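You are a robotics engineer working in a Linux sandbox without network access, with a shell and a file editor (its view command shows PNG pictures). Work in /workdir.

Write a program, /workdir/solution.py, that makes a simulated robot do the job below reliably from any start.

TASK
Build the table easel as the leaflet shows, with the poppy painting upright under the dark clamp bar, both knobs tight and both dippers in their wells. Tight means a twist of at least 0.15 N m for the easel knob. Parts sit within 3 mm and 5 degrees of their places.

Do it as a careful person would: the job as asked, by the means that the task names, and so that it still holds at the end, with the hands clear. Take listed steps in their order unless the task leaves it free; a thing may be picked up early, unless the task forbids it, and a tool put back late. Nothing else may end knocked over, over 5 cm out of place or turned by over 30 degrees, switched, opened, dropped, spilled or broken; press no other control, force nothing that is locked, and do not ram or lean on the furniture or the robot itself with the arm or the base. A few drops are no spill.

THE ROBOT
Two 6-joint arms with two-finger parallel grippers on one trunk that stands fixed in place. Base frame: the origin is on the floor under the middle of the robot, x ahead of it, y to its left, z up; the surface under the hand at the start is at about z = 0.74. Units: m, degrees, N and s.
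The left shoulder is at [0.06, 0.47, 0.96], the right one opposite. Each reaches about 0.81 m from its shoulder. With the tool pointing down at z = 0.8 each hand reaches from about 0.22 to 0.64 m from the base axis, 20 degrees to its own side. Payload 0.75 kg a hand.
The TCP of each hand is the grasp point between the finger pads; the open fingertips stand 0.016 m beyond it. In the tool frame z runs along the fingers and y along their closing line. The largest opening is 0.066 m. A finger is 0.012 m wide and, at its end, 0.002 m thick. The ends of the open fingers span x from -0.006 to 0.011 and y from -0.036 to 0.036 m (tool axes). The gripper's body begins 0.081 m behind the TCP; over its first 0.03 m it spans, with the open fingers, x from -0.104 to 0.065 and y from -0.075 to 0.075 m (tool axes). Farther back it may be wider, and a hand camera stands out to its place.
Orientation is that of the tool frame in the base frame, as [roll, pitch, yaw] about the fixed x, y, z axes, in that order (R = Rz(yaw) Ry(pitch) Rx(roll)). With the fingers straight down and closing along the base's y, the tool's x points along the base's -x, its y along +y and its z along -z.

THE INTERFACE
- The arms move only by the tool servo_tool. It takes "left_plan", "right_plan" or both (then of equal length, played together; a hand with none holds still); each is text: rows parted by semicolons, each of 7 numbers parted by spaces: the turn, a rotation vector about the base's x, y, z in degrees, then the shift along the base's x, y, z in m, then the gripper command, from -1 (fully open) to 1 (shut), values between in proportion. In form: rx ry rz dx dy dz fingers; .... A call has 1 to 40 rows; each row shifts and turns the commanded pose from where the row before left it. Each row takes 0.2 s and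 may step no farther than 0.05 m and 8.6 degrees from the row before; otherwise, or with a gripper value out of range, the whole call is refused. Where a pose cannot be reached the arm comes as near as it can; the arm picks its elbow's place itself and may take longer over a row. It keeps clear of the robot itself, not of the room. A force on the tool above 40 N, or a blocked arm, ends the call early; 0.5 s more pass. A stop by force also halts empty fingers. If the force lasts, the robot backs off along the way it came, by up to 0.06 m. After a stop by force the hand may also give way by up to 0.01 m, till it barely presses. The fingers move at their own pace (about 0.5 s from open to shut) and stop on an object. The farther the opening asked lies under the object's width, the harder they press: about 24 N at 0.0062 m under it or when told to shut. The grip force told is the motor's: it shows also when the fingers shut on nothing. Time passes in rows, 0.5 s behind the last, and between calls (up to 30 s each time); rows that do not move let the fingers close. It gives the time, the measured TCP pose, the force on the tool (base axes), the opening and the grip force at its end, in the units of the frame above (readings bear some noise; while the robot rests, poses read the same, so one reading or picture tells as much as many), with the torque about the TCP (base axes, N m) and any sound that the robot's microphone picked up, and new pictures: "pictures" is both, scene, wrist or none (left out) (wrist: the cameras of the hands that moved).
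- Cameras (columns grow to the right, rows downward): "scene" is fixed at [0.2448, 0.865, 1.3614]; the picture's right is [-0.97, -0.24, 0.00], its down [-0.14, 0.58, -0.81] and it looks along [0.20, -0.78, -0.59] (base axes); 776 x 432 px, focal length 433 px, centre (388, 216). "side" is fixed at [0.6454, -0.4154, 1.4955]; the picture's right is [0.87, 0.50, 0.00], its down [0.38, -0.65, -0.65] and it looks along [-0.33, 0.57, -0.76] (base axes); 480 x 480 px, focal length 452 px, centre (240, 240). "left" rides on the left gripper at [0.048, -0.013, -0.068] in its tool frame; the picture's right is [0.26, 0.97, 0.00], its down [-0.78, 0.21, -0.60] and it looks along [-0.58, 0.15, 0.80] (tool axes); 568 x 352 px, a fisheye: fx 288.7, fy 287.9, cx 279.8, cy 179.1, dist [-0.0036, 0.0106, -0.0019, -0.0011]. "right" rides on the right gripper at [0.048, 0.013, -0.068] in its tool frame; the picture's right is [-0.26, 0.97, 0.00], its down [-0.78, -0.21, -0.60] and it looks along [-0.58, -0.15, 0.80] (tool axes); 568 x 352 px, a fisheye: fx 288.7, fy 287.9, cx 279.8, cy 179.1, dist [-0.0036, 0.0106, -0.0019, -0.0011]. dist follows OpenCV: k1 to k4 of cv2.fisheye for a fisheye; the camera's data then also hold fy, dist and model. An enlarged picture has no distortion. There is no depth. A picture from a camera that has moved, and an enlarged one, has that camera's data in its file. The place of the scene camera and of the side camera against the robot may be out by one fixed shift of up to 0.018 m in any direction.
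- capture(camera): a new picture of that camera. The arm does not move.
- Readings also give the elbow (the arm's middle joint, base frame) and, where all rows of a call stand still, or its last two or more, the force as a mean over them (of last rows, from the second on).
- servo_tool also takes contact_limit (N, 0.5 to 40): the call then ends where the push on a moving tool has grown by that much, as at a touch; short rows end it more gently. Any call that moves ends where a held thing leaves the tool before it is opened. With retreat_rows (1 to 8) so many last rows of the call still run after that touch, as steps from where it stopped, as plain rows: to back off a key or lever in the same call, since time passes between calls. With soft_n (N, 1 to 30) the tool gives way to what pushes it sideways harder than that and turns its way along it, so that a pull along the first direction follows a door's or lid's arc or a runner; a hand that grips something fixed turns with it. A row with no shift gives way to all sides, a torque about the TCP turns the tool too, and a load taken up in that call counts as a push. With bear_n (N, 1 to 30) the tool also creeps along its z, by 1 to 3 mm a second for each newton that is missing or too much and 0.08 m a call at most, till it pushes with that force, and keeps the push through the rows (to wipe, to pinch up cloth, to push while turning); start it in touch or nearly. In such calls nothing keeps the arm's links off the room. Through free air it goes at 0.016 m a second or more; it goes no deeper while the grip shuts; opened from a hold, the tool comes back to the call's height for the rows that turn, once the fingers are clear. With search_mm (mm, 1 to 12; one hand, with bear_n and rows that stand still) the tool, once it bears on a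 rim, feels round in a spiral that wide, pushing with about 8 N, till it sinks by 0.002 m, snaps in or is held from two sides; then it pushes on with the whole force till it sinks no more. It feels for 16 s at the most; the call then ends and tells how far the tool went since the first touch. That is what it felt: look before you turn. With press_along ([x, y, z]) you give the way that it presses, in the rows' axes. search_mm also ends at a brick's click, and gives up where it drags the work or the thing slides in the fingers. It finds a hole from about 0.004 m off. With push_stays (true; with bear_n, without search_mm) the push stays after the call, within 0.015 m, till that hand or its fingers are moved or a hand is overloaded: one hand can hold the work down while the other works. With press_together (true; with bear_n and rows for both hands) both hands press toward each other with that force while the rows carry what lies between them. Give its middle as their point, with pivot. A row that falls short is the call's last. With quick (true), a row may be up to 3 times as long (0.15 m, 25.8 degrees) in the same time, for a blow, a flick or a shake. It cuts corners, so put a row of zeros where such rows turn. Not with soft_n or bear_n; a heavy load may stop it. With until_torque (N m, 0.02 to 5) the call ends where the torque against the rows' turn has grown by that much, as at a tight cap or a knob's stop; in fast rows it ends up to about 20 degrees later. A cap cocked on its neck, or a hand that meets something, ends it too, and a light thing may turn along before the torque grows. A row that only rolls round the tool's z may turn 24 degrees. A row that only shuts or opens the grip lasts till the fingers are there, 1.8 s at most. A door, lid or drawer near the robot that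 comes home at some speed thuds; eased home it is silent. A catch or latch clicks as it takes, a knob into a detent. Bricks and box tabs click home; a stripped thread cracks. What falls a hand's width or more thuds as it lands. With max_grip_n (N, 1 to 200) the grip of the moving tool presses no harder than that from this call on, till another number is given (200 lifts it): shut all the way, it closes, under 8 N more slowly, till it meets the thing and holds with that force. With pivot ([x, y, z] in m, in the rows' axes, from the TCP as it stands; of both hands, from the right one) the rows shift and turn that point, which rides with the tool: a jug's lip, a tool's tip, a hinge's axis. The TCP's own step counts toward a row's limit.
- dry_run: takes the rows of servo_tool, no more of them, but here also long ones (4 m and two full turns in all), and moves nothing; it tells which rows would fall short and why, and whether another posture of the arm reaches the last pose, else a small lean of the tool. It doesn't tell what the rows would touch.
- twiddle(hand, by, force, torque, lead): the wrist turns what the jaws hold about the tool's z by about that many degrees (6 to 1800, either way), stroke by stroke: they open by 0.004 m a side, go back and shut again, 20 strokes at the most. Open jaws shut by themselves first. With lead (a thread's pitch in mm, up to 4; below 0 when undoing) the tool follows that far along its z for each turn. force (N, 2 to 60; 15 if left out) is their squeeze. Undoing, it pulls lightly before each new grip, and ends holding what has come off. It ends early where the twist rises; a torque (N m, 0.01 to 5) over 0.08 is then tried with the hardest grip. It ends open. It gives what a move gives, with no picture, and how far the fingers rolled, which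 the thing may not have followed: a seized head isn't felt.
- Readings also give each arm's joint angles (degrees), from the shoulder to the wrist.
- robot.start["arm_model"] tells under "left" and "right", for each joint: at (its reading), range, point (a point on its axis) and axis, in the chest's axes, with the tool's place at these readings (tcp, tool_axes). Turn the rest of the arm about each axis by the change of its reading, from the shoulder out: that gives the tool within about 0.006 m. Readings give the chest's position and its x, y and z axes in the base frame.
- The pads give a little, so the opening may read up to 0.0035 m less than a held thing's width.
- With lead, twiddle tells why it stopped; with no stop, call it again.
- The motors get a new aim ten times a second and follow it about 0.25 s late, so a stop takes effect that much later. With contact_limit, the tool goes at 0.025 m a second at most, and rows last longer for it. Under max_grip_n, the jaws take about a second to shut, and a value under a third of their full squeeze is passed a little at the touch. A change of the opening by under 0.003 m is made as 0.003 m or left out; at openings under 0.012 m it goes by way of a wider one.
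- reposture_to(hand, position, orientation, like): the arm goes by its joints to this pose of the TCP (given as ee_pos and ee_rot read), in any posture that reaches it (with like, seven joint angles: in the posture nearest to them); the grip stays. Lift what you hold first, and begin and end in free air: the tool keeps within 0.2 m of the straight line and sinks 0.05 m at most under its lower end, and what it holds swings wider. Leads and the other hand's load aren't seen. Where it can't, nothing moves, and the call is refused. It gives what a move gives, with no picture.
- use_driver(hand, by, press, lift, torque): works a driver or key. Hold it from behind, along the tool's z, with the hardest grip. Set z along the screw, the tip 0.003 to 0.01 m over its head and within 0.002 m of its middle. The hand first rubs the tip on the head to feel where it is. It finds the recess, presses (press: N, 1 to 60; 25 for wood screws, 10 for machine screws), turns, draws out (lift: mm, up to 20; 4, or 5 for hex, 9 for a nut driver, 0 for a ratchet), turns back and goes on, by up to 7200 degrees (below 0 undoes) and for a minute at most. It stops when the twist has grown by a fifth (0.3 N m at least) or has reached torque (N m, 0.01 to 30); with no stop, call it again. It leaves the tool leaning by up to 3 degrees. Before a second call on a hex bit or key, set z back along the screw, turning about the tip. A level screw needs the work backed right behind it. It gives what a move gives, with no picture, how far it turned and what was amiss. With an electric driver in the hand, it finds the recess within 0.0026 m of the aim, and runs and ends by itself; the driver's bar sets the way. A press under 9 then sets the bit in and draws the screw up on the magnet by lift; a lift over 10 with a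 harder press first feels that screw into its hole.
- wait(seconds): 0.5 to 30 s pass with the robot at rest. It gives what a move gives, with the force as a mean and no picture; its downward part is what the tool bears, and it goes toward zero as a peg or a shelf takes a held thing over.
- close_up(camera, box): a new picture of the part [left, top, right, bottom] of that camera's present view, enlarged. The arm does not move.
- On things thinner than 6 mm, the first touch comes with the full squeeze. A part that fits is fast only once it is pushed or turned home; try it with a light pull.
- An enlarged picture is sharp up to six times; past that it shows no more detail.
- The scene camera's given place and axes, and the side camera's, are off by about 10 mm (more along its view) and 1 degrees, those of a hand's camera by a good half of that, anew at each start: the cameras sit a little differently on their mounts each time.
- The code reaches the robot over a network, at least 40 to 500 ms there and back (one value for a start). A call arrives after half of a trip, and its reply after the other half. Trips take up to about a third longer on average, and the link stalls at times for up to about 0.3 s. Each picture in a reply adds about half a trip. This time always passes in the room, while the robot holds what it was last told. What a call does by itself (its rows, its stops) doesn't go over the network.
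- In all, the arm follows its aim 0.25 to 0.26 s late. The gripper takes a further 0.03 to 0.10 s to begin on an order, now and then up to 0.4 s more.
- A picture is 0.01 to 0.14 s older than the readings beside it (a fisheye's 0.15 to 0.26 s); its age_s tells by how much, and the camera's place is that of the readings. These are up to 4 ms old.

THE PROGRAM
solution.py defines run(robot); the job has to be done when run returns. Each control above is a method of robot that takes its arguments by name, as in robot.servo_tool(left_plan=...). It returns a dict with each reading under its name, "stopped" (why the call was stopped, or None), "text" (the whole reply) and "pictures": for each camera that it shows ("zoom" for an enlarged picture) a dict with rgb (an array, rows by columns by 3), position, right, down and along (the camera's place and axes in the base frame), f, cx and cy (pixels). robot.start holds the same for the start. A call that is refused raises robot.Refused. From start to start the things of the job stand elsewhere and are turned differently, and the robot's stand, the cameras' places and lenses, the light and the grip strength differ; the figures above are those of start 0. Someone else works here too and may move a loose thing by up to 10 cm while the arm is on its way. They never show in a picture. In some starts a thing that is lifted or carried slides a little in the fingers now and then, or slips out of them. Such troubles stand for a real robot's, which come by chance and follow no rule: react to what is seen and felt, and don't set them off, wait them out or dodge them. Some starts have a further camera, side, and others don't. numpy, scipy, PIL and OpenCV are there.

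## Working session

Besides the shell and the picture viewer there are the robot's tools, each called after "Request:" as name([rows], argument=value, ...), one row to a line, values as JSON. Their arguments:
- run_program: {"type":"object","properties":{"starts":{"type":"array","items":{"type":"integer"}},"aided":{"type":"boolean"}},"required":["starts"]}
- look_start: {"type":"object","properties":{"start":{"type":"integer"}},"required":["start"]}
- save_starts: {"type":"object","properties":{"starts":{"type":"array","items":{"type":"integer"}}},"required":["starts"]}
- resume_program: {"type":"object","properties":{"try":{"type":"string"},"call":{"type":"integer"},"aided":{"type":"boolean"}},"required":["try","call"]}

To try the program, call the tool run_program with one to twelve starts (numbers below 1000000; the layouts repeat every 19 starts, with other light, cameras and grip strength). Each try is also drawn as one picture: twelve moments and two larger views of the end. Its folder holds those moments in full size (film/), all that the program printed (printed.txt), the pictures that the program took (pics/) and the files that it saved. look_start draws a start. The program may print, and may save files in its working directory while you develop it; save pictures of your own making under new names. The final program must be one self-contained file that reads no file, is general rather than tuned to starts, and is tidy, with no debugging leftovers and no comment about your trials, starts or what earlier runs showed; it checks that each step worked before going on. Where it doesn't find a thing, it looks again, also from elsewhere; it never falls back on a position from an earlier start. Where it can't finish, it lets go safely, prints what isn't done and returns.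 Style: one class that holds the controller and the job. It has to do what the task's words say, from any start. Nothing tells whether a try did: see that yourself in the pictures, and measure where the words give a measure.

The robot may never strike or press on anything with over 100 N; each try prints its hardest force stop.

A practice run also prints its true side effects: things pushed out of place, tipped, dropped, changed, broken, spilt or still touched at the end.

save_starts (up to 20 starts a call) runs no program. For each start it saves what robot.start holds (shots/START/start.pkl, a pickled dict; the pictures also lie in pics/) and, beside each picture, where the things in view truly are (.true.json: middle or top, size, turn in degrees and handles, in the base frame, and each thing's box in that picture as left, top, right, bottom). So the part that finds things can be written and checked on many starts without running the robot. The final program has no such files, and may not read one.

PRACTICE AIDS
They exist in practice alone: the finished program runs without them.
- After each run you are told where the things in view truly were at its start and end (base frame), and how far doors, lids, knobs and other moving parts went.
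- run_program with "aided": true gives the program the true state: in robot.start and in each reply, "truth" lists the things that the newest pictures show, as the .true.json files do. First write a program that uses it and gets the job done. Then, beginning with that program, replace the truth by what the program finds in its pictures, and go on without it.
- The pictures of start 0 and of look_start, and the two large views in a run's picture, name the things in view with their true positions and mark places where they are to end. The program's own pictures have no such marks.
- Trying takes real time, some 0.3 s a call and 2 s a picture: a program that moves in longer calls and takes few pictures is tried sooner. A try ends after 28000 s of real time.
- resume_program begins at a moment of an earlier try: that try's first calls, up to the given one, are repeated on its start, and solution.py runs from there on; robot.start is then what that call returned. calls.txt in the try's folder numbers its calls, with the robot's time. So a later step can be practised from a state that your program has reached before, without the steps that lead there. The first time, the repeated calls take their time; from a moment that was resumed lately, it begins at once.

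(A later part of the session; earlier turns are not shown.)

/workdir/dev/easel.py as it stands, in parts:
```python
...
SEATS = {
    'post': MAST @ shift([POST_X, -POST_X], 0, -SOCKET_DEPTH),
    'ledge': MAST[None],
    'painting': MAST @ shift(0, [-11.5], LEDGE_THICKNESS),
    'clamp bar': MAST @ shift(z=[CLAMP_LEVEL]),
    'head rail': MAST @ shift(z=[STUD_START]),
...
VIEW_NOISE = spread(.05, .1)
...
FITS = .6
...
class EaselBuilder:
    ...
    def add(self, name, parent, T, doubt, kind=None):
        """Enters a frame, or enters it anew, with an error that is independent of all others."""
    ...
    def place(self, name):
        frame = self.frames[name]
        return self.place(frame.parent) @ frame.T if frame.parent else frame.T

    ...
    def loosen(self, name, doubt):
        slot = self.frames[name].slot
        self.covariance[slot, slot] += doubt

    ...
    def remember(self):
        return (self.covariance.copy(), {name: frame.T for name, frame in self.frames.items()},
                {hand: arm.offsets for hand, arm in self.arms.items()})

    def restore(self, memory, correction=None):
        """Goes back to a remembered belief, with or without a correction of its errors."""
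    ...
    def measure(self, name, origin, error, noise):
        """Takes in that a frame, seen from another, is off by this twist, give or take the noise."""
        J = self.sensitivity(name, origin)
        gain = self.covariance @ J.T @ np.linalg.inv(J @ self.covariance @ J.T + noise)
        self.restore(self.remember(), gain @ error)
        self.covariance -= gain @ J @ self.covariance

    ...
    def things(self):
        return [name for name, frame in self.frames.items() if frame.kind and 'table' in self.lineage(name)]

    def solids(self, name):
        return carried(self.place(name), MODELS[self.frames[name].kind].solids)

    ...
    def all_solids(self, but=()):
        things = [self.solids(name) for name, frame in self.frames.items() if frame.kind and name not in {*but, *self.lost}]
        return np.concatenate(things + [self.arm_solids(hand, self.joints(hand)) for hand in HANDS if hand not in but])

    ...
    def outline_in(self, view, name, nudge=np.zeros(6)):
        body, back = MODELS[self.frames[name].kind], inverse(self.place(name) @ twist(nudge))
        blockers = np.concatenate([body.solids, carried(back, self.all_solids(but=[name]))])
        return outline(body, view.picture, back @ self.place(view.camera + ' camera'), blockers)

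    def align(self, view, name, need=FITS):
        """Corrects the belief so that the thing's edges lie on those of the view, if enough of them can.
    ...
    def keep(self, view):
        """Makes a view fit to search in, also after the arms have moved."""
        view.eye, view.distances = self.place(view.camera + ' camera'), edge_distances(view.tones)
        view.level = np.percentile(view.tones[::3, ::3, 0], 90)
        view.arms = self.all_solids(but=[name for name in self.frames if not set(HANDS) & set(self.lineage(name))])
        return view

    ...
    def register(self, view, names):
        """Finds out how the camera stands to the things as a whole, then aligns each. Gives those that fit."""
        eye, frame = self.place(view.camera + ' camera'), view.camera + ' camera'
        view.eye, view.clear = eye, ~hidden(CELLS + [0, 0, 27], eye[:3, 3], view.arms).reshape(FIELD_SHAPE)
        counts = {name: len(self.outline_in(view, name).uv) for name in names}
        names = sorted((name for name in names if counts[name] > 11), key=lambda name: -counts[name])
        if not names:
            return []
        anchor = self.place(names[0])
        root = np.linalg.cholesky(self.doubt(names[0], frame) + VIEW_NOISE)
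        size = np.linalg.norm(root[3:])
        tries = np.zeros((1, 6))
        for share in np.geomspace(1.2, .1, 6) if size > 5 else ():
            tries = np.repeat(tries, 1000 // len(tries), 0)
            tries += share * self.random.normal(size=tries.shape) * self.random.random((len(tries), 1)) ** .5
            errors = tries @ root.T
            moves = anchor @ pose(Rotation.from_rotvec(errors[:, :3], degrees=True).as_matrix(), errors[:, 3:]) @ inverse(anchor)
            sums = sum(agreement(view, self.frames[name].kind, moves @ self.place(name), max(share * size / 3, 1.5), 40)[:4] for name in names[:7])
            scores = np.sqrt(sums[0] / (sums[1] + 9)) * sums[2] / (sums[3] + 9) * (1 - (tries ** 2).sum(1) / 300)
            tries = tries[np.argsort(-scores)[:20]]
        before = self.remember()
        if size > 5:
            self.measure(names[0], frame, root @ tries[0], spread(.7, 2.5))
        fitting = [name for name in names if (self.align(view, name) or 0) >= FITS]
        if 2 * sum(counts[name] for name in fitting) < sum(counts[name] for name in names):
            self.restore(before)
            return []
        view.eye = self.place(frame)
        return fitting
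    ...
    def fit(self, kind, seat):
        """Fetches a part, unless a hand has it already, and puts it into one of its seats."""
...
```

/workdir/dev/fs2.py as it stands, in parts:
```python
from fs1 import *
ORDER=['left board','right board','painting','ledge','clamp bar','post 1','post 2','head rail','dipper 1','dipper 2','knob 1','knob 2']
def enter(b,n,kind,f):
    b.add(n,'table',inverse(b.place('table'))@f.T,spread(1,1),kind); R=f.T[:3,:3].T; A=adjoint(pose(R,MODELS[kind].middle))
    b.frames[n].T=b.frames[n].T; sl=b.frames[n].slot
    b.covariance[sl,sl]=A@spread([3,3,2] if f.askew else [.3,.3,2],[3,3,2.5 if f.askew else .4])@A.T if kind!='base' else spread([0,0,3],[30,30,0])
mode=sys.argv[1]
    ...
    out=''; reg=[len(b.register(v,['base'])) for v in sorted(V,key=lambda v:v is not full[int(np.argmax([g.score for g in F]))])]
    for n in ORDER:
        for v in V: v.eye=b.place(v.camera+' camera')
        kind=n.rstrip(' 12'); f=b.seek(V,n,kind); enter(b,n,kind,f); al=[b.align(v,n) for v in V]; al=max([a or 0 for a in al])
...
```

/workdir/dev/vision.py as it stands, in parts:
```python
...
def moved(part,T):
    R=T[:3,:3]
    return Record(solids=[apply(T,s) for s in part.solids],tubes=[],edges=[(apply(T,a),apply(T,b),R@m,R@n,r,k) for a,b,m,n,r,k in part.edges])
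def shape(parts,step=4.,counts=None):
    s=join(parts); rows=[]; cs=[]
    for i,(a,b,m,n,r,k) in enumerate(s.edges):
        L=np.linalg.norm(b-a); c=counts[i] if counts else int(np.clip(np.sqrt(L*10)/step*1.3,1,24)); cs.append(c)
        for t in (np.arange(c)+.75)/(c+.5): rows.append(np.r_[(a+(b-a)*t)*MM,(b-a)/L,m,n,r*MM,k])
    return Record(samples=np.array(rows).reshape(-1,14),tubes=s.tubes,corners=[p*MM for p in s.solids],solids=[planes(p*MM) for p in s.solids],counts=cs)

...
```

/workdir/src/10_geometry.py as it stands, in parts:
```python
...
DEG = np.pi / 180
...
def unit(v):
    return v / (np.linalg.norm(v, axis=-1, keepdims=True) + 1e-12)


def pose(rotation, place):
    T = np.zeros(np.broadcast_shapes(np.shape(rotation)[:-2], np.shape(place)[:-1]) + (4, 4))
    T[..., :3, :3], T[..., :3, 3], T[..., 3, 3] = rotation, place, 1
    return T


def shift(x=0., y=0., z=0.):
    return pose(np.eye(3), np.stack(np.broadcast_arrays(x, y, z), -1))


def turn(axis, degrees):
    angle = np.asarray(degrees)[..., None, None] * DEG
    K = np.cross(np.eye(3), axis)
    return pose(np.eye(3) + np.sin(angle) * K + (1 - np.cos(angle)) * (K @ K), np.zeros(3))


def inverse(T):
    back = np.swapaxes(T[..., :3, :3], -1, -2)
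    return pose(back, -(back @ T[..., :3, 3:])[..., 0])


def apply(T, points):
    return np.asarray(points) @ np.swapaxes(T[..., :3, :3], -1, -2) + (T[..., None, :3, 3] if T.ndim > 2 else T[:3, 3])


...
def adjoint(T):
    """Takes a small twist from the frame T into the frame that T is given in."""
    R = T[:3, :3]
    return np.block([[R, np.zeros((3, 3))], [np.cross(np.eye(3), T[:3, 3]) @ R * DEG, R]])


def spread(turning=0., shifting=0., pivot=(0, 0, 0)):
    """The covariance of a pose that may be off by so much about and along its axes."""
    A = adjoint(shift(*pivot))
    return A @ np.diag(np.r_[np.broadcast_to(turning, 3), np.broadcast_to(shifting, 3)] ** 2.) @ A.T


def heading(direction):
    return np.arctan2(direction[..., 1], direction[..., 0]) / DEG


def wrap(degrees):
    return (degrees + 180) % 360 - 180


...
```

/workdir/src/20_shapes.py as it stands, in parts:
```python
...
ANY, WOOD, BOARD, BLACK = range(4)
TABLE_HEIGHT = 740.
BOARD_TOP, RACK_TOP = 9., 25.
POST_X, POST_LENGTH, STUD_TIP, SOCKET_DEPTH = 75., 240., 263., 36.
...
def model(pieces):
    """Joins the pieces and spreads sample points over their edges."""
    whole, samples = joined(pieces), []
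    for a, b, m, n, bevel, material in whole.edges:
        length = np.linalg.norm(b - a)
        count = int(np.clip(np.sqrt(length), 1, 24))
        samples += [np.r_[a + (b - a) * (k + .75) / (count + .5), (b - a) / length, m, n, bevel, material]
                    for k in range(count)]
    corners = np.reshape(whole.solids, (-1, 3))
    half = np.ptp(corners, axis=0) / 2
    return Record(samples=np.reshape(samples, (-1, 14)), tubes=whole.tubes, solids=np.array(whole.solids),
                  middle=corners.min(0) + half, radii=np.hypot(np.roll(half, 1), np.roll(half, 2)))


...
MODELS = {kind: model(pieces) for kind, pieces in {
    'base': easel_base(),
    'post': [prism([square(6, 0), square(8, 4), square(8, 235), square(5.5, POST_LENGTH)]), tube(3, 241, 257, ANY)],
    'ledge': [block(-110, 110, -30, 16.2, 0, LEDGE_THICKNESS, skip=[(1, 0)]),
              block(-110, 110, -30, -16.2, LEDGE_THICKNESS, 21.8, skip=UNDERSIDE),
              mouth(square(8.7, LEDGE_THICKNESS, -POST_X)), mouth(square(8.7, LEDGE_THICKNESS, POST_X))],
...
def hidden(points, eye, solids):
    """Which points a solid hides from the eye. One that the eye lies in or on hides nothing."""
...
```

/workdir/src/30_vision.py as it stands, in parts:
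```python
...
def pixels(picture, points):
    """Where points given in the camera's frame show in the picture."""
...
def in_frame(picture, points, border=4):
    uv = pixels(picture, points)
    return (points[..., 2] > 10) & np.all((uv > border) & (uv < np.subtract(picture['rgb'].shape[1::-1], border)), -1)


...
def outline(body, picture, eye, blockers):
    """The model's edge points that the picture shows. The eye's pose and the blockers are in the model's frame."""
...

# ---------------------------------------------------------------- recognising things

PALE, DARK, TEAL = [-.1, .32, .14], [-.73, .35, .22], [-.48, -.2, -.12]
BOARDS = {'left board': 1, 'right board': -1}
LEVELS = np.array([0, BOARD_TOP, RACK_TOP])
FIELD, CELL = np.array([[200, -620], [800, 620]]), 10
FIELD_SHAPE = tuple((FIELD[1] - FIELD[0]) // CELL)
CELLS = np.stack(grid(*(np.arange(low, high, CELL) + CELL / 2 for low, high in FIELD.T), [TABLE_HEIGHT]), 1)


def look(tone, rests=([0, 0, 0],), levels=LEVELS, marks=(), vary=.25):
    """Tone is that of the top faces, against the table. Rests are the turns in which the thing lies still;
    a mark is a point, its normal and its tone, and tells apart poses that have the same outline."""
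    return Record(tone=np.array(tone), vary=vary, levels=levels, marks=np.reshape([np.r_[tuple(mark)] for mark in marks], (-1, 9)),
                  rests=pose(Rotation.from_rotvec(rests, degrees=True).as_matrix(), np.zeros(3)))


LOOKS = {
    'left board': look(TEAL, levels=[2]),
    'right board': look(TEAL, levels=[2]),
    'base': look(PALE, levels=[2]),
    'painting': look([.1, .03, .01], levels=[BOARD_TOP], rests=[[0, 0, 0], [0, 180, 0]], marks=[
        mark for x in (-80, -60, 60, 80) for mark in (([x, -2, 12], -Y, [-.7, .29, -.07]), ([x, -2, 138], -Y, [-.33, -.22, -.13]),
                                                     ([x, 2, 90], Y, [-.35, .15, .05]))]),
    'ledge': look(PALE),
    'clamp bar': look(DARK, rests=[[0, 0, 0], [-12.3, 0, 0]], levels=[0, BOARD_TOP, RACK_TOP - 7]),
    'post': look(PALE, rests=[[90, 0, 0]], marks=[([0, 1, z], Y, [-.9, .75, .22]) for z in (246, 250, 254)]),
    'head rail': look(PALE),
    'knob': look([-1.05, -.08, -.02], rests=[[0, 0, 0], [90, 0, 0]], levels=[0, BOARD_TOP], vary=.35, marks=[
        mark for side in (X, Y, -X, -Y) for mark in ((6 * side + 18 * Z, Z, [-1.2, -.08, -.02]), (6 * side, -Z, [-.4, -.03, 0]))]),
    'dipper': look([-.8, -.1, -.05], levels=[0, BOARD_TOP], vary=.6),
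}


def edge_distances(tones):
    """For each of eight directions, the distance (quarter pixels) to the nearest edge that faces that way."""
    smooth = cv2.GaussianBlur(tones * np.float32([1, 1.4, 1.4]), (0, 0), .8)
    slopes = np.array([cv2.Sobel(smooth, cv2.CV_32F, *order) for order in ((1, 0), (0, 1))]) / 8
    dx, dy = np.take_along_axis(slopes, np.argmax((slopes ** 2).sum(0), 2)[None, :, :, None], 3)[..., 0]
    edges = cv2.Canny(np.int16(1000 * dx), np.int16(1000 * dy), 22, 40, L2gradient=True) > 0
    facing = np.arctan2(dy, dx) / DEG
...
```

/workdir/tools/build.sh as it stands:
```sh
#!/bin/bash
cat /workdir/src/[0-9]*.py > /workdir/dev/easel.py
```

```bash
pkill -f fs2.py; cd /workdir; python - <<'E'
p='src/30_vision.py'; s=open(p).read()
s=s[:s.index('# ---------------------------------------------------------------- recognising things')]
s+='''# ---------------------------------------------------------------- recognising things

PALE, TEAL = [-.1, .32, .14], [-.48, -.2, -.12]
FIELD, CELL, COARSE = np.array([[200, -620], [800, 620]]), 3, 4
BOARDS = {'left board': 1, 'right board': -1}


def look(tone, vary=.25, rests=([0, 0, 0],), marks=(), marks_vary=(.4, .1, .06)):
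    """Tone is that of the top faces, against the table. Rests are the turns in which the thing lies still.
    A mark is a point, its normal and its tone; marks tell apart poses that have the same outline."""
    return Record(tone=tone, vary=[vary, .13, .07], rests=turned(rests), marks_vary=marks_vary,
                  marks=np.reshape([np.concatenate(mark) for mark in marks], (-1, 9)))


GRASS, SKY, CANVAS, BRASS, PLASTIC, STEEL = np.array(
    [[-.7, .29, -.07], [-.33, -.22, -.13], [-.35, .15, .05], [-.9, .75, .22], [-1.1, -.08, -.02], [-.4, -.03, 0]])
LOOKS = {
    'base': look(PALE),
    'left board': look(TEAL),
    'right board': look(TEAL),
    'painting': look([.1, .03, .01], rests=[[0, 0, 0], [0, 180, 0]], marks=[mark for x in (-80, -60, 60, 80) for mark in (
        ([x, -2, 12], -Y, GRASS), ([x, -2, 138], -Y, SKY), ([x, 2, 90], Y, CANVAS))]),
    'ledge': look(PALE),
    'clamp bar': look([-.73, .35, .22], rests=[[0, 0, 0], [-12.3, 0, 0]]),
    'post': look(PALE, rests=[[90, 0, 0]], marks=[([0, 1, z], Y, BRASS) for z in (246, 250, 254)], marks_vary=(.5, .35, .15)),
    'head rail': look(PALE),
    'dipper': look([-.8, -.1, -.05], .6),
    'knob': look(PLASTIC, .35, rests=[[0, 0, 0], [90, 0, 0]], marks=[
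        mark for side in (X, Y, -X, -Y) for mark in ((6 * side + 18 * Z, Z, PLASTIC), (6 * side, -Z, STEEL))]),
}


def edge_distances(tones):
    """For each of eight directions, the distance (quarter pixels) to the nearest edge that faces that way."""
    smooth = cv2.GaussianBlur(tones * np.float32([1, 1.4, 1.4]), (0, 0), .8)
    slopes = np.array([cv2.Sobel(smooth, cv2.CV_32F, *order) for order in ((1, 0), (0, 1))]) / 8
    dx, dy = np.take_along_axis(slopes, np.argmax((slopes ** 2).sum(0), 2)[None, :, :, None], 3)[..., 0]
    edges = cv2.Canny(np.int16(1000 * dx), np.int16(1000 * dy), 22, 40, L2gradient=True) > 0
    facing = np.arctan2(dy, dx) / DEG
    apart = [cv2.distanceTransform(np.uint8(~edges | (np.abs(wrap(2 * facing - 45 * k)) > 42)), cv2.DIST_L2, 3) for k in range(8)]
    return np.uint8(np.minimum(4 * np.array(apart), 255))


def covered(picture, eye, solids):
    """Which coarse pixels of the picture the solids cover."""
    rows, columns = np.mgrid[:picture['rgb'].shape[0]:COARSE, :picture['rgb'].shape[1]:COARSE] + COARSE / 2
    plane = np.c_[columns.ravel() - picture['cx'], rows.ravel() - picture['cy']] / picture['f']
    radius = np.linalg.norm(plane, axis=1, keepdims=True)
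    angle = radius if picture.get('model') == 'fisheye' else np.arctan(radius)
    far = apply(eye, 4000 * np.c_[unit(plane) * np.sin(angle), np.cos(angle)])
    mask = np.zeros(len(far), bool)
    for solid in solids:
        offsets = solid - eye[:3, 3]
        axis = unit(offsets.mean(0))
        near = np.flatnonzero((far - eye[:3, 3]) @ axis > 4000 * (unit(offsets) @ axis).min() - 1)
        if len(near):
            mask[near] |= hidden(far[near], eye[:3, 3], solid[None])
    return cv2.dilate(np.uint8(mask.reshape(rows.shape)), np.ones((2, 2))) > 0


def agreement(view, kind, poses, tolerance, count):
    """For each pose, over about count points: the summed fit and the summed weight of the colours, and with a
    tolerance also of the edges and the marks. A point that something else covers counts little, and as a poor fit."""
    samples, looks, picture = MODELS[kind].samples, LOOKS[kind], view.picture
    samples = samples[np.linspace(0, len(samples) - 1, min(count, len(samples))).astype(int)]
    points, along, m, n, _, material = np.split(samples, [3, 6, 9, 12, 13], 1)
    T = np.float32(inverse(view.eye) @ poses)
    eyes, size = inverse(T)[:, None, :3, 3], np.array(picture['rgb'].shape[1::-1])

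    def total(uv, facing, fit):
        column, row = np.moveaxis(np.clip(uv, 0, size - 1).astype(int), -1, 0)
        weight = facing & (uv[..., 0] > 2) & (uv[..., 1] > 2) & (column < size[0] - 2) & (row < size[1] - 2)
        taken = view.taken[row // COARSE, column // COARSE]
        return [(weight * np.where(taken, .04, fit(row, column))).sum(1), (weight * np.where(taken, .2, 1)).sum(1)]

    def tone_fit(spots, normals, tones, vary):
        return total(pixels(picture, apply(T, spots)), (unit(eyes - spots) * normals).sum(-1) > .2,
                     lambda *at: np.exp(-.5 * (((view.tones[at] - tones - view.level * X) / vary) ** 2).sum(-1)))

    upper = ((m - n) @ looks.rests[0, 2, :3] >= 0)[:, None]
    face, side = np.where(upper, m, n), np.where(upper, n, m)
    shade = np.clip(1 - poses[:, 2, :3] @ face.T, 0, 1)[..., None]
    tones = np.where((material == WOOD) & (kind in BOARDS), PALE, looks.tone) - .55 * shade * X
    sums = tone_fit(points - 3.5 * side, face, tones, looks.vary * (1 + .6 * shade))
    if tolerance:
        uv, rays = pixels(picture, apply(T, points)), eyes - points
        direction = np.round(heading(pixels(picture, apply(T, points + along)) - uv) / 22.5 + 4).astype(int) % 8
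        slack = 4 * np.maximum(tolerance * picture['f'] / np.linalg.norm(rays, axis=-1), 1.3)
        sums += total(uv, np.maximum((rays * m).sum(-1), (rays * n).sum(-1)) > 0,
                      lambda *at: np.exp(-.5 * (view.distances[(direction, *at)] / slack) ** 2))
        sums += tone_fit(*np.split(looks.marks, 3, 1), looks.marks_vary)
    return np.array(sums)


def merged(sums):
    """One score, from 0 to 1, for the sums of agreement."""
    colour, *rest = sums[::2] / (sums[1::2] + np.array([2, 4, .5])[:len(sums) // 2, None])
    return np.sqrt(colour) * rest[0] * np.where(sums[5] > 0, .7 + .4 * rest[1], 1) if rest else colour
'''
open(p,'w').write(s)
p='src/10_geometry.py'; s=open(p).read()
s=s.replace("""def inverse(T):""","""def turned(rotation_vectors):
    return pose(Rotation.from_rotvec(rotation_vectors, degrees=True).as_matrix(), np.zeros(3))


def inverse(T):""")
open(p,'w').write(s)
p='src/20_shapes.py'; s=open(p).read()
s=s.replace("""    corners = np.reshape(whole.solids, (-1, 3))
    half = np.ptp(corners, axis=0) / 2
    return Record(samples=np.reshape(samples, (-1, 14)), tubes=whole.tubes, solids=np.array(whole.solids),
                  middle=corners.min(0) + half, radii=np.hypot(np.roll(half, 1), np.roll(half, 2)))
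""","""    half = np.ptp(whole.solids, axis=(0, 1)) / 2
    corners = np.array(samples)[:, :3] if samples else np.concatenate(whole.solids)
    return Record(samples=np.reshape(samples, (-1, 14)), tubes=whole.tubes, solids=np.array(whole.solids),
                  middle=(corners.min(0) + corners.max(0)) / 2, radii=np.hypot(np.roll(half, 1), np.roll(half, 2)))
""")
open(p,'w').write(s)
E
cat > src/57_finding.py <<'E'

    # ------------------------------------------------------------ finding

    def keep(self, view):
        """Makes a view fit to search in, also after the arms have moved."""
        view.eye, view.distances = self.place(view.camera + ' camera'), edge_distances(view.tones)
        view.level = np.percentile(view.tones[::3, ::3, 0], 90)
        view.arms = view.taken = covered(view.picture, view.eye, self.all_solids(but=self.things()))
        return view

    def set_aside(self, views, name):
        """Marks in the views what the arms and the other things account for."""
        others = [self.solids(other)[other in BOARDS:] for other in self.things() if other != name and other not in self.lost]
        for view in views:
            view.eye = self.place(view.camera + ' camera') if view.camera in self.fixed_cameras else view.eye
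            view.taken = view.arms | covered(view.picture, view.eye, [solid for solids in others for solid in solids])

    @staticmethod
    def score(views, kind, poses, tolerance=1.2, count=150):
        """How well the thing, at each of these poses, explains the views."""
        sums, middles = np.zeros((6 if tolerance else 2, len(poses))), apply(poses, MODELS[kind].middle[None])[:, 0]
        for view in views:
            chosen = np.flatnonzero(in_frame(view.picture, apply(inverse(view.eye), middles), -30))
            if len(chosen):
                sums[:, chosen] += agreement(view, kind, poses[chosen], tolerance, count)
        return merged(sums)

    def dropper(self, kind):
        """A function that lowers or raises poses of a thing till it lies on the table, a board or a rack."""
        heights = np.full((FIELD[1] - FIELD[0]) // CELL, self.place('table')[2, 3] + 2 * (kind not in SEATS), np.float32)
        for board in BOARDS if kind in SEATS else ():
            for solid in self.solids(board)[:1 if kind == 'painting' else None] if board in self.frames else ():
                cv2.fillConvexPoly(heights, np.int32((solid[4:, 1::-1] - FIELD[0, ::-1]) / CELL), solid[4:, 2].mean())
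        feet = MODELS[kind].samples[:, :3]
        feet = feet[np.any([rest[2, :3] @ feet.T < (rest[2, :3] @ feet.T).min() + 8 for rest in LOOKS[kind].rests], 0)]

        def drop(poses):
            points = apply(np.float32(poses), np.float32(feet))
            cells = np.clip((points[..., :2] - FIELD[0]) / CELL, 0, np.subtract(heights.shape, 1)).astype(int)
            return shift(z=(heights[cells[..., 0], cells[..., 1]] - points[..., 2]).max(1) + 1.7 * (kind == 'knob') * poses[:, 2, 2]) @ poses
        return drop

    def climb(self, views, kind, poses, stages, drop=None):
        """Improves the poses by random steps, keeping fewer at each stage. With drop they stay as they rest."""
        body = MODELS[kind]
        for keep, step in stages:
            brood = 1000 // keep
            tries = np.repeat(poses[:keep], brood, 0)
            change = self.random.normal(size=(len(tries), 6)) * self.random.uniform(0, 1.6 * step, (len(tries), 1))
            change[:, :3] *= 50 / np.maximum(np.abs(tries[:, :3, :3]) @ body.radii, 25)
            change *= [0, 0, 1, 1, 1, 0] if drop else [1, 1, 1, 1, 1, .6]
            change[::brood] = 0
            middles = apply(tries, body.middle[None])[:, 0]
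            tries = shift(*(middles + change[:, 3:]).T) @ turned(change[:, :3]) @ shift(*-middles.T) @ tries
            tries = drop(tries) if drop else tries
            scores = self.score(views, kind, tries, max(.7 * step, 1.2), 40 if step > 3 else 90).reshape(-1, brood)
            poses = tries.reshape(-1, brood, 4, 4)[np.arange(len(scores)), scores.argmax(1)][np.argsort(-scores.max(1))]
        return poses

    def guesses(self, kind, count=40000):
        """Random poses in which a thing may stand; the painting stands only in its holder."""
        rests = LOOKS[kind].rests[self.random.integers(len(LOOKS[kind].rests), size=count)] @ shift(*-MODELS[kind].middle)
        x, y, yaw = self.random.uniform([*FIELD[0], 0], [*FIELD[1], 360], (count, 3)).T
        if kind == 'painting':
            return (self.place('right board') @ shift(y / 10, HOLDER_Y) @ turn(Z, yaw // 180 * 180) @ rests)[:600]
        if kind in BOARDS:
            y, yaw = np.abs(y) * BOARDS[kind], yaw / 6 - 120
        return shift(x, y) @ turn(Z, yaw) @ rests

    def seek(self, views, name, kind):
        """The pose of a thing that explains the views best, its score and whether it lies askew."""
        self.set_aside(views, name)
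        drop, middle = self.dropper(kind), MODELS[kind].middle
        poses = drop(self.guesses(kind))
        for keep, tolerance, count in ((3000, 0, 12), (100, 8, 40)):
            poses = poses[np.argsort(-self.score(views, kind, poses, tolerance, count))[:keep]]
        poses = self.climb(views, kind, poses, [(100, 9), (40, 5), (16, 3)], drop)[:6]
        if kind not in BOARDS:
            middles = apply(poses, middle[None])[:, 0].T
            poses = np.r_[poses, shift(*middles) @ turn(Z, 180) @ shift(*-middles) @ poses]
        poses = self.climb(views, kind, poses, [(12, 2.5), (12, 1.5), (4, 1)], drop)
        askew = self.climb(views, kind, poses, [(4, 4), (4, 3), (4, 2), (2, 1)])[0] if kind in SEATS else poses[0]
        resting, free = self.score(views, kind, np.array([poses[0], askew]))
        tilt, rise = np.linalg.norm(askew[2, :3] - poses[0, 2, :3]) / DEG, (apply(askew, middle) - apply(poses[0], middle))[2]
        if free > resting + .05 and (tilt > 6 * 25 / MODELS[kind].radii[:2].clip(25, 60).max() or abs(rise) > 4):
            return Record(T=askew, score=free, askew=True)
        return Record(T=poses[0], score=resting, askew=False)

    def enter(self, name, kind, found):
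        """Takes a thing that was found into the belief."""
        A = adjoint(pose(found.T[:3, :3].T, MODELS[kind].middle))
        doubt = spread([3, 3, 2], [3, 3, 2.5]) if found.askew else spread([.3, .3, 2], [3, 3, .4])
        self.add(name, 'table', inverse(self.place('table')) @ found.T, A @ doubt @ A.T, kind)
        self.lost.discard(name)

    def register(self, view, names):
        """Finds out how the camera stands to the things as a whole, then aligns each. Gives those that fit."""
        frame, before = view.camera + ' camera', self.remember()
        view.eye, view.taken = self.place(frame), view.arms
        counts = {name: len(self.outline_in(view, name).uv) for name in names}
        names = sorted((name for name in names if counts[name] > 11), key=lambda name: -counts[name])
        if not names:
            return []
        anchor, root = self.place(names[0]), np.linalg.cholesky(self.doubt(names[0], frame) + VIEW_NOISE)
        size, tries = np.linalg.norm(root[3:]), np.zeros((1, 6))
        if size > 5:
            for share in np.geomspace(1.2, .1, 6):
                tries = np.repeat(tries, 600 // len(tries), 0)
                tries += share * self.random.normal(size=tries.shape) * self.random.random((len(tries), 1)) ** .5
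                errors = tries @ root.T
                moves = anchor @ shift(*errors[:, 3:].T) @ turned(errors[:, :3]) @ inverse(anchor)
                sums = sum(agreement(view, self.frames[name].kind, moves @ self.place(name), max(share * size / 3, 1.5), 40)
                           for name in names[:7])
                tries = tries[np.argsort(-merged(sums) * (1 - (tries ** 2).sum(1) / 300))[:20]]
            self.measure(names[0], frame, root @ tries[0], spread(.7, 2.5))
        fitting = [name for name in names if (self.align(view, name) or 0) >= FITS]
        if 2 * sum(counts[name] for name in fitting) < sum(counts[name] for name in names):
            self.restore(before)
            return []
        view.eye = self.place(frame)
        return fitting
E
sed -i 's/^BOARD_TOP, RACK_TOP = 9., 25./BOARD_TOP, HOLDER_Y = 9., 135./' src/20_shapes.py; grep -n RACK_TOP src/*.py; tools/build.sh; cd dev; python - <<'E'
s=open('fs2.py').read()
a=s.index('def enter'); b=s.index('mode=')
s=s[:a]+"def enter(b,n,kind,f):\n    b.enter(n,kind,f)\n    if n=='base': b.loosen(n,spread([0,0,2],[30,30,0]))\n"+s[b:]
s=s.replace("    for n in ORDER:\n","    V=[v for v,r in zip(sorted(V,key=lambda v:v is not full[int(np.argmax([g.score for g in F]))]),reg)]\n    for n in ORDER:\n        if n=='painting': V=[v for v in V if not any(v is w for w in full)] or V\n")
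open('fs2.py','w').write(s)
E
(timeout 500 python fs2.py both 0 1 2 3 5 7 > /tmp/o1 2>&1 & timeout 500 python fs2.py both 8 9 15 16 17 >/tmp/o2 2>&1; wait); cat /tmp/o1 /tmp/o2
```

```text
0 0.69 8  le 0.53/0.86 ri 0.50/0.77 pa 0.67/1.00 le 0.75/1.00 cl 0.68~/1.00 po 0.58/0.89 po 0.60/0.88 he 0.79/0.99 di 0.67/0.94 di 0.63/0.94 kn 0.81/1.00 kn 0.80/0.98 | hands  8 7 10 12 10 7 7 6 11 9 [-0.  6. -7. -0.] 31s
1 0.76 8  le 0.48/0.77 ri 0.40/0.69 pa 0.43/1.00 le 0.67/1.00 cl 0.61/1.00 po 0.62/0.83 po 0.60/0.89 he 0.77/1.00 di 0.68/0.75 di 0.58/0.89 kn 0.85/0.98 kn 0.85/1.00 | hands  5 6 13 8 8 9 13 10 12 8 [-0. -1.  1. -0.] 29s
2 0.71 8  le 0.55/1.00 ri 0.47/0.70 pa 0.76/1.00!![0, 0, -180, 1, 0, 1] le 0.77/1.00 cl 0.62~/0.98!![34, 0, 0, 0, 0, 0] po 0.60/0.88 po 0.60/0.89 he 0.84/1.00 di 0.70/0.97 di 0.69/0.91 kn 0.82/1.00 kn 0.81/1.00 | hands  9 7 12 10 6 7 7 10 9 9 [-0. -4. -4.  0.] 32s
3 0.67 8  le 0.54/0.98 ri 0.46/1.00 pa 0.80/0.96 le 0.80/1.00 cl 0.73/1.00 po 0.61/0.84 po 0.58/0.90 he 0.86/1.00 di 0.66/0.93 di 0.66/1.00 kn 0.84/1.00 kn 0.67~/0.69!![99, 28, 0, 105, 214, -2] | hands  7 6 11 11 6 11 5 10 10 4 [-0. -8. -1. -0.] 29s
5 0.74 4  le 0.59/0.80 ri 0.35/0.68 pa 0.44/1.00 le 0.52~/0.99!![0, 0, -1, -6, 2, 5] cl 0.45~/0.91!![-1, 0, 0, 8, 1, -7] po 0.33/0.59!![0, -89, 0, -430, -25, -262] po 0.21/0.54!![0, 119, 0, -361, -25, 326] he 0.20/0.30!![0, 0, 65, -99, -44, 0] di 0.51/0.91 di 0.51/0.94 kn 0.66/0.91 kn 0.46/0.09!![90, 5, 0, -581, -250, 3] | hands  5 0 8 6 6 8 6 8 7 3 [  0. -12. -13.  -1.] 27s
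7 0.65 7  le 0.38/0.97 ri 0.44/0.95 pa 0.77/0.92 le 0.83/1.00 cl 0.81/1.00 po 0.56/0.92 po 0.36~/0.95!![3, -179, 0, 1, 0, 18] he 0.78/1.00 di 0.73/1.00 di 0.70/0.93 kn 0.75/1.00 kn 0.75~/1.00!![6, 20, 0, 1, -2, 1] | hands  4 7 9 8 8 8 7 7 10 10 [-1.  2.  3.  0.] 29s
8 0.69 7  le 0.62/0.88 ri 0.35/0.62 pa 0.77/1.00 le 0.71/0.99 cl 0.63/0.93 po 0.70/0.87 po 0.66/0.87 he 0.79/1.00 di 0.68/0.97 di 0.68/0.97 kn 0.77/1.00 kn 0.73/0.98 | hands  5 11 13 11 11 6 7 11 9 9 [-0.  2. -3. -0.] 30s
9 0.63 4  le 0.39/0.74 ri 0.27/0.74 pa 0.32/0.77!![0, 0, -5, 25, -14, -2] le 0.50/0.97 cl 0.42/0.96!![0, 1, -1, -23, -15, 12] po 0.35/0.89 po 0.51/0.79 he 0.60/0.98 di 0.55/0.95 di 0.52/0.93 kn 0.76/0.96 kn 0.58/0.94 | hands  6 4 12 11 7 5 7 10 11 9 [ 1. 20. 15.  0.] 31s
15 0.72 8  le 0.50/0.93 ri 0.38/0.70 pa 0.87/1.00 le 0.72/1.00 cl 0.62/1.00 po 0.50/0.86 po 0.50/0.86 he 0.75/0.93 di 0.70/0.97 di 0.58/1.00 kn 0.87/0.97 kn 0.58~/0.91!![-19, -21, 0, 1, -2, -1] | hands  7 7 11 13 7 5 13 9 9 8 [ 0.  6. -5.  0.] 31s
16 0.69 8  le 0.54/0.90 ri 0.44/0.80 pa 0.63/0.83 le 0.77/1.00 cl 0.53/1.00 po 0.63/0.90 po 0.57/0.88 he 0.81/1.00 di 0.68/0.93 di 0.67/0.93 kn 0.85/1.00 kn 0.76/0.98 | hands  7 7 7 11 5 10 9 11 10 10 [-0.  1.  4.  0.] 30s
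17 0.72 8  le 0.54/1.00 ri 0.37/0.81 pa 0.80/1.00 le 0.68/0.98 cl 0.62/0.98 po 0.65/0.82 po 0.65/0.85 he 0.80/0.95 di 0.56/0.96 di 0.51/0.97 kn 0.80/1.00 kn 0.76/0.98 | hands  8 9 8 13 5 7 12 8 11 6 [ -1. -13.   7.  -1.] 30s
```

```bash
cd /workdir; wc -l src/*.py dev/*.py tools/*; cat /tmp/bash_jobs.1000/69597eab8fb7/stdout | tail -40
```

```text
    166 src/10_geometry.py
    177 src/20_shapes.py
    207 src/30_vision.py
     59 src/35_parts.py
     45 src/40_head.py
    171 src/50_belief.py
     54 src/55_looking.py
    121 src/57_finding.py
    172 src/60_motion.py
    185 src/65_planning.py
     99 src/70_handling.py
    183 src/80_fitting.py
     89 src/90_job.py
     91 dev/aid.py
     88 dev/aided.py
     58 dev/bot.py
     32 dev/cal1.py
     23 dev/cal2.py
     29 dev/cal3.py
     20 dev/cal4.py
     28 dev/col.py
   1728 dev/easel.py
     49 dev/exp.py
     10 dev/fr.py
     10 dev/fr2.py
      5 dev/fr3.py
     31 dev/fr4.py
     29 dev/fs1.py
     27 dev/fs2.py
     28 dev/geo.py
     17 dev/geo2.py
     19 dev/geo3.py
     52 dev/kin.py
     46 dev/lab.py
     18 dev/lay.py
     13 dev/layouts.py
     20 dev/marks.py
     34 dev/reach.py
     36 dev/shapefit.py
     30 dev/shapes.py
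     29 dev/shapes_p.py
     28 dev/site1.py
     17 dev/site2.py
      6 dev/sv.py
      7 dev/sv2.py
     18 dev/t1.py
     16 dev/t2.py
      9 dev/t3.py
     11 dev/tv.py
    165 dev/vision.py
     16 dev/why1.py
     11 dev/why2.py
      0 tools/__pycache__
      4 tools/brief.sh
      2 tools/build.sh
     15 tools/montage.py
   4653 total
0 0.62 8  le 0.53/0.84 ri 0.48/0.76 pa 0.41~/0.86!![179, 3, -6, 5, 1, 0] le 0.76/1.00 cl 0.57~/1.00 po 0.55/0.88 po 0.56/0.88 he 0.81/1.00 di 0.60/1.00 di 0.58/1.00 kn 0.70~/1.00 kn 0.69~/1.00 | hands  8 7 10 12 10 7 7 7 11 10 [-0.  7. -6.  0.] 114s
1 0.67 8  le 0.50/0.82 ri 0.41/0.69 pa 0.50/1.00 le 0.75/1.00 cl 0.66/1.00 po 0.55/0.82 po 0.54/0.89 he 0.77/1.00 di 0.60/1.00 di 0.56/0.97 kn 0.63/1.00 kn 0.64/1.00 | hands  3 5 13 8 7 9 13 10 12 8 [-0. -3.  3. -0.] 131s
2 0.60 8  le 0.53/1.00 ri 0.46/0.70 pa 0.46/1.00!![-180, 0, 0, 1, 0, 0] le 0.77/1.00 cl 0.61~/1.00!![34, 0, 0, 0, 0, 0] po 0.56/0.87 po 0.52/0.89 he 0.81/1.00 di 0.64/0.96 di 0.63/1.00 kn 0.68~/1.00 kn 0.69~/1.00 | hands  11 7 12 10 7 7 9 11 9 9 [-0. -4. -5.  0.] 129s
3 0.56 8  le 0.52/0.98 ri 0.44/1.00 pa 0.62~/0.94 le 0.78/1.00 cl 0.69/1.00 po 0.47/0.75!![0, 180, 0, 0, 0, -18] po 0.52/0.84 he 0.78/1.00 di 0.60/1.00 di 0.58/0.95 kn 0.64/1.00 kn 0.64/1.00 | hands  8 6 11 12 6 12 6 11 10 4 [-0. -8.  1. -0.] 121s
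5 0.65 4  le 0.62/0.77 ri 0.36/0.77 pa 0.70/1.00 le 0.69/0.99!![0, -1, 0, 16, -11, -16] cl 0.57~/0.91 po 0.64/0.86 po 0.63~/0.85!![3, -1, -13, -10, -21, -10] he 0.66/1.00!![0, 1, -1, -6, -7, -16] di 0.55/0.97 di 0.54/0.97 kn 0.56/0.89!![0, 0, 0, 2, 7, -11] kn 0.56/0.91 | hands  6 4 10 7 6 10 5 8 9 5 [  0. -11. -11.  -0.] 106s
7 0.57 7  le 0.39/0.97 ri 0.43/0.95 pa 0.59/0.94 le 0.78/1.00 cl 0.75/1.00 po 0.57/0.92 po 0.56/0.92 he 0.78/1.00 di 0.66/1.00 di 0.62/1.00 kn 0.69/1.00 kn 0.63~/0.98!![20, 7, 0, -1, -2, 1] | hands  5 7 9 9 8 8 7 7 11 11 [-1.  5. -2.  0.] 132s
8 0.62 7  le 0.51/0.86 ri 0.35/0.62 pa 0.44/0.78!![0, -1, 172, -98, 152, 0] le 0.68/0.99 cl 0.65/0.93 po 0.61/0.90 po 0.47/0.76!![-127, -127, 0, 0, 1, -20] he 0.74/1.00 di 0.58/0.97 di 0.57/0.94 kn 0.62/1.00 kn 0.63/1.00 | hands  6 11 12 10 10 0 5 10 9 9 [ 0. 17.  8.  1.] 114s
9 0.55 4  le 0.42/0.80 ri 0.27/0.75 pa 0.32/0.63!![127, 127, 0, 124, 78, 0] le 0.54/0.97 cl 0.61/1.00 po 0.49/0.85 po 0.48/0.85 he 0.63/1.00 di 0.55/0.93 di 0.53/0.90 kn 0.58/0.93!![0, 0, 0, -2, 15, -11] kn 0.58/0.96!![0, 0, 0, -15, 2, -11] | hands  5 4 10 10 7 5 8 9 10 8 [ 1. 16. 20.  2.] 119s
15 0.64 8  le 0.50/0.93 ri 0.38/0.69 pa 0.68/1.00 le 0.74/1.00 cl 0.65/1.00 po 0.48/0.86 po 0.43~/1.00!![-3, -3, 6, -24, -27, 7] he 0.71/0.93 di 0.58/1.00 di 0.50/0.94 kn 0.68/0.97 kn 0.68/0.97 | hands  6 6 11 12 6 6 12 7 11 7 [ 0.  4. -6.  0.] 127s
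16 0.60 8  le 0.53/0.90 ri 0.43/0.80 pa 0.37/0.82!![-14, 179, 0, -1, 11, 0] le 0.77/1.00 cl 0.55/1.00 po 0.56/0.90 po 0.36/1.00!![0, 1, 0, -15, -25, -2] he 0.79/1.00 di 0.61/1.00 di 0.61/1.00 kn 0.71~/1.00 kn 0.61~/0.98 | hands  6 6 5 9 5 9 9 10 10 7 [-0.  3.  5. -0.] 130s
17 0.63 8  le 0.53/1.00 ri 0.39/0.83 pa 0.55/1.00!![0, 180, 0, 0, 1, 0] le 0.72/0.99 cl 0.62/0.99 po 0.48/0.72!![-180, 0, 0, 0, 0, -18] po 0.58/0.89 he 0.78/0.95 di 0.53/0.98 di 0.52/1.00!![0, 0, 0, 8, 0, -9] kn 0.63/0.98 kn 0.63/1.00 | hands  8 8 7 11 4 6 11 8 9 5 [ -1. -12.   3.  -1.] 106swc: tools/__pycache__: Is a directory
```

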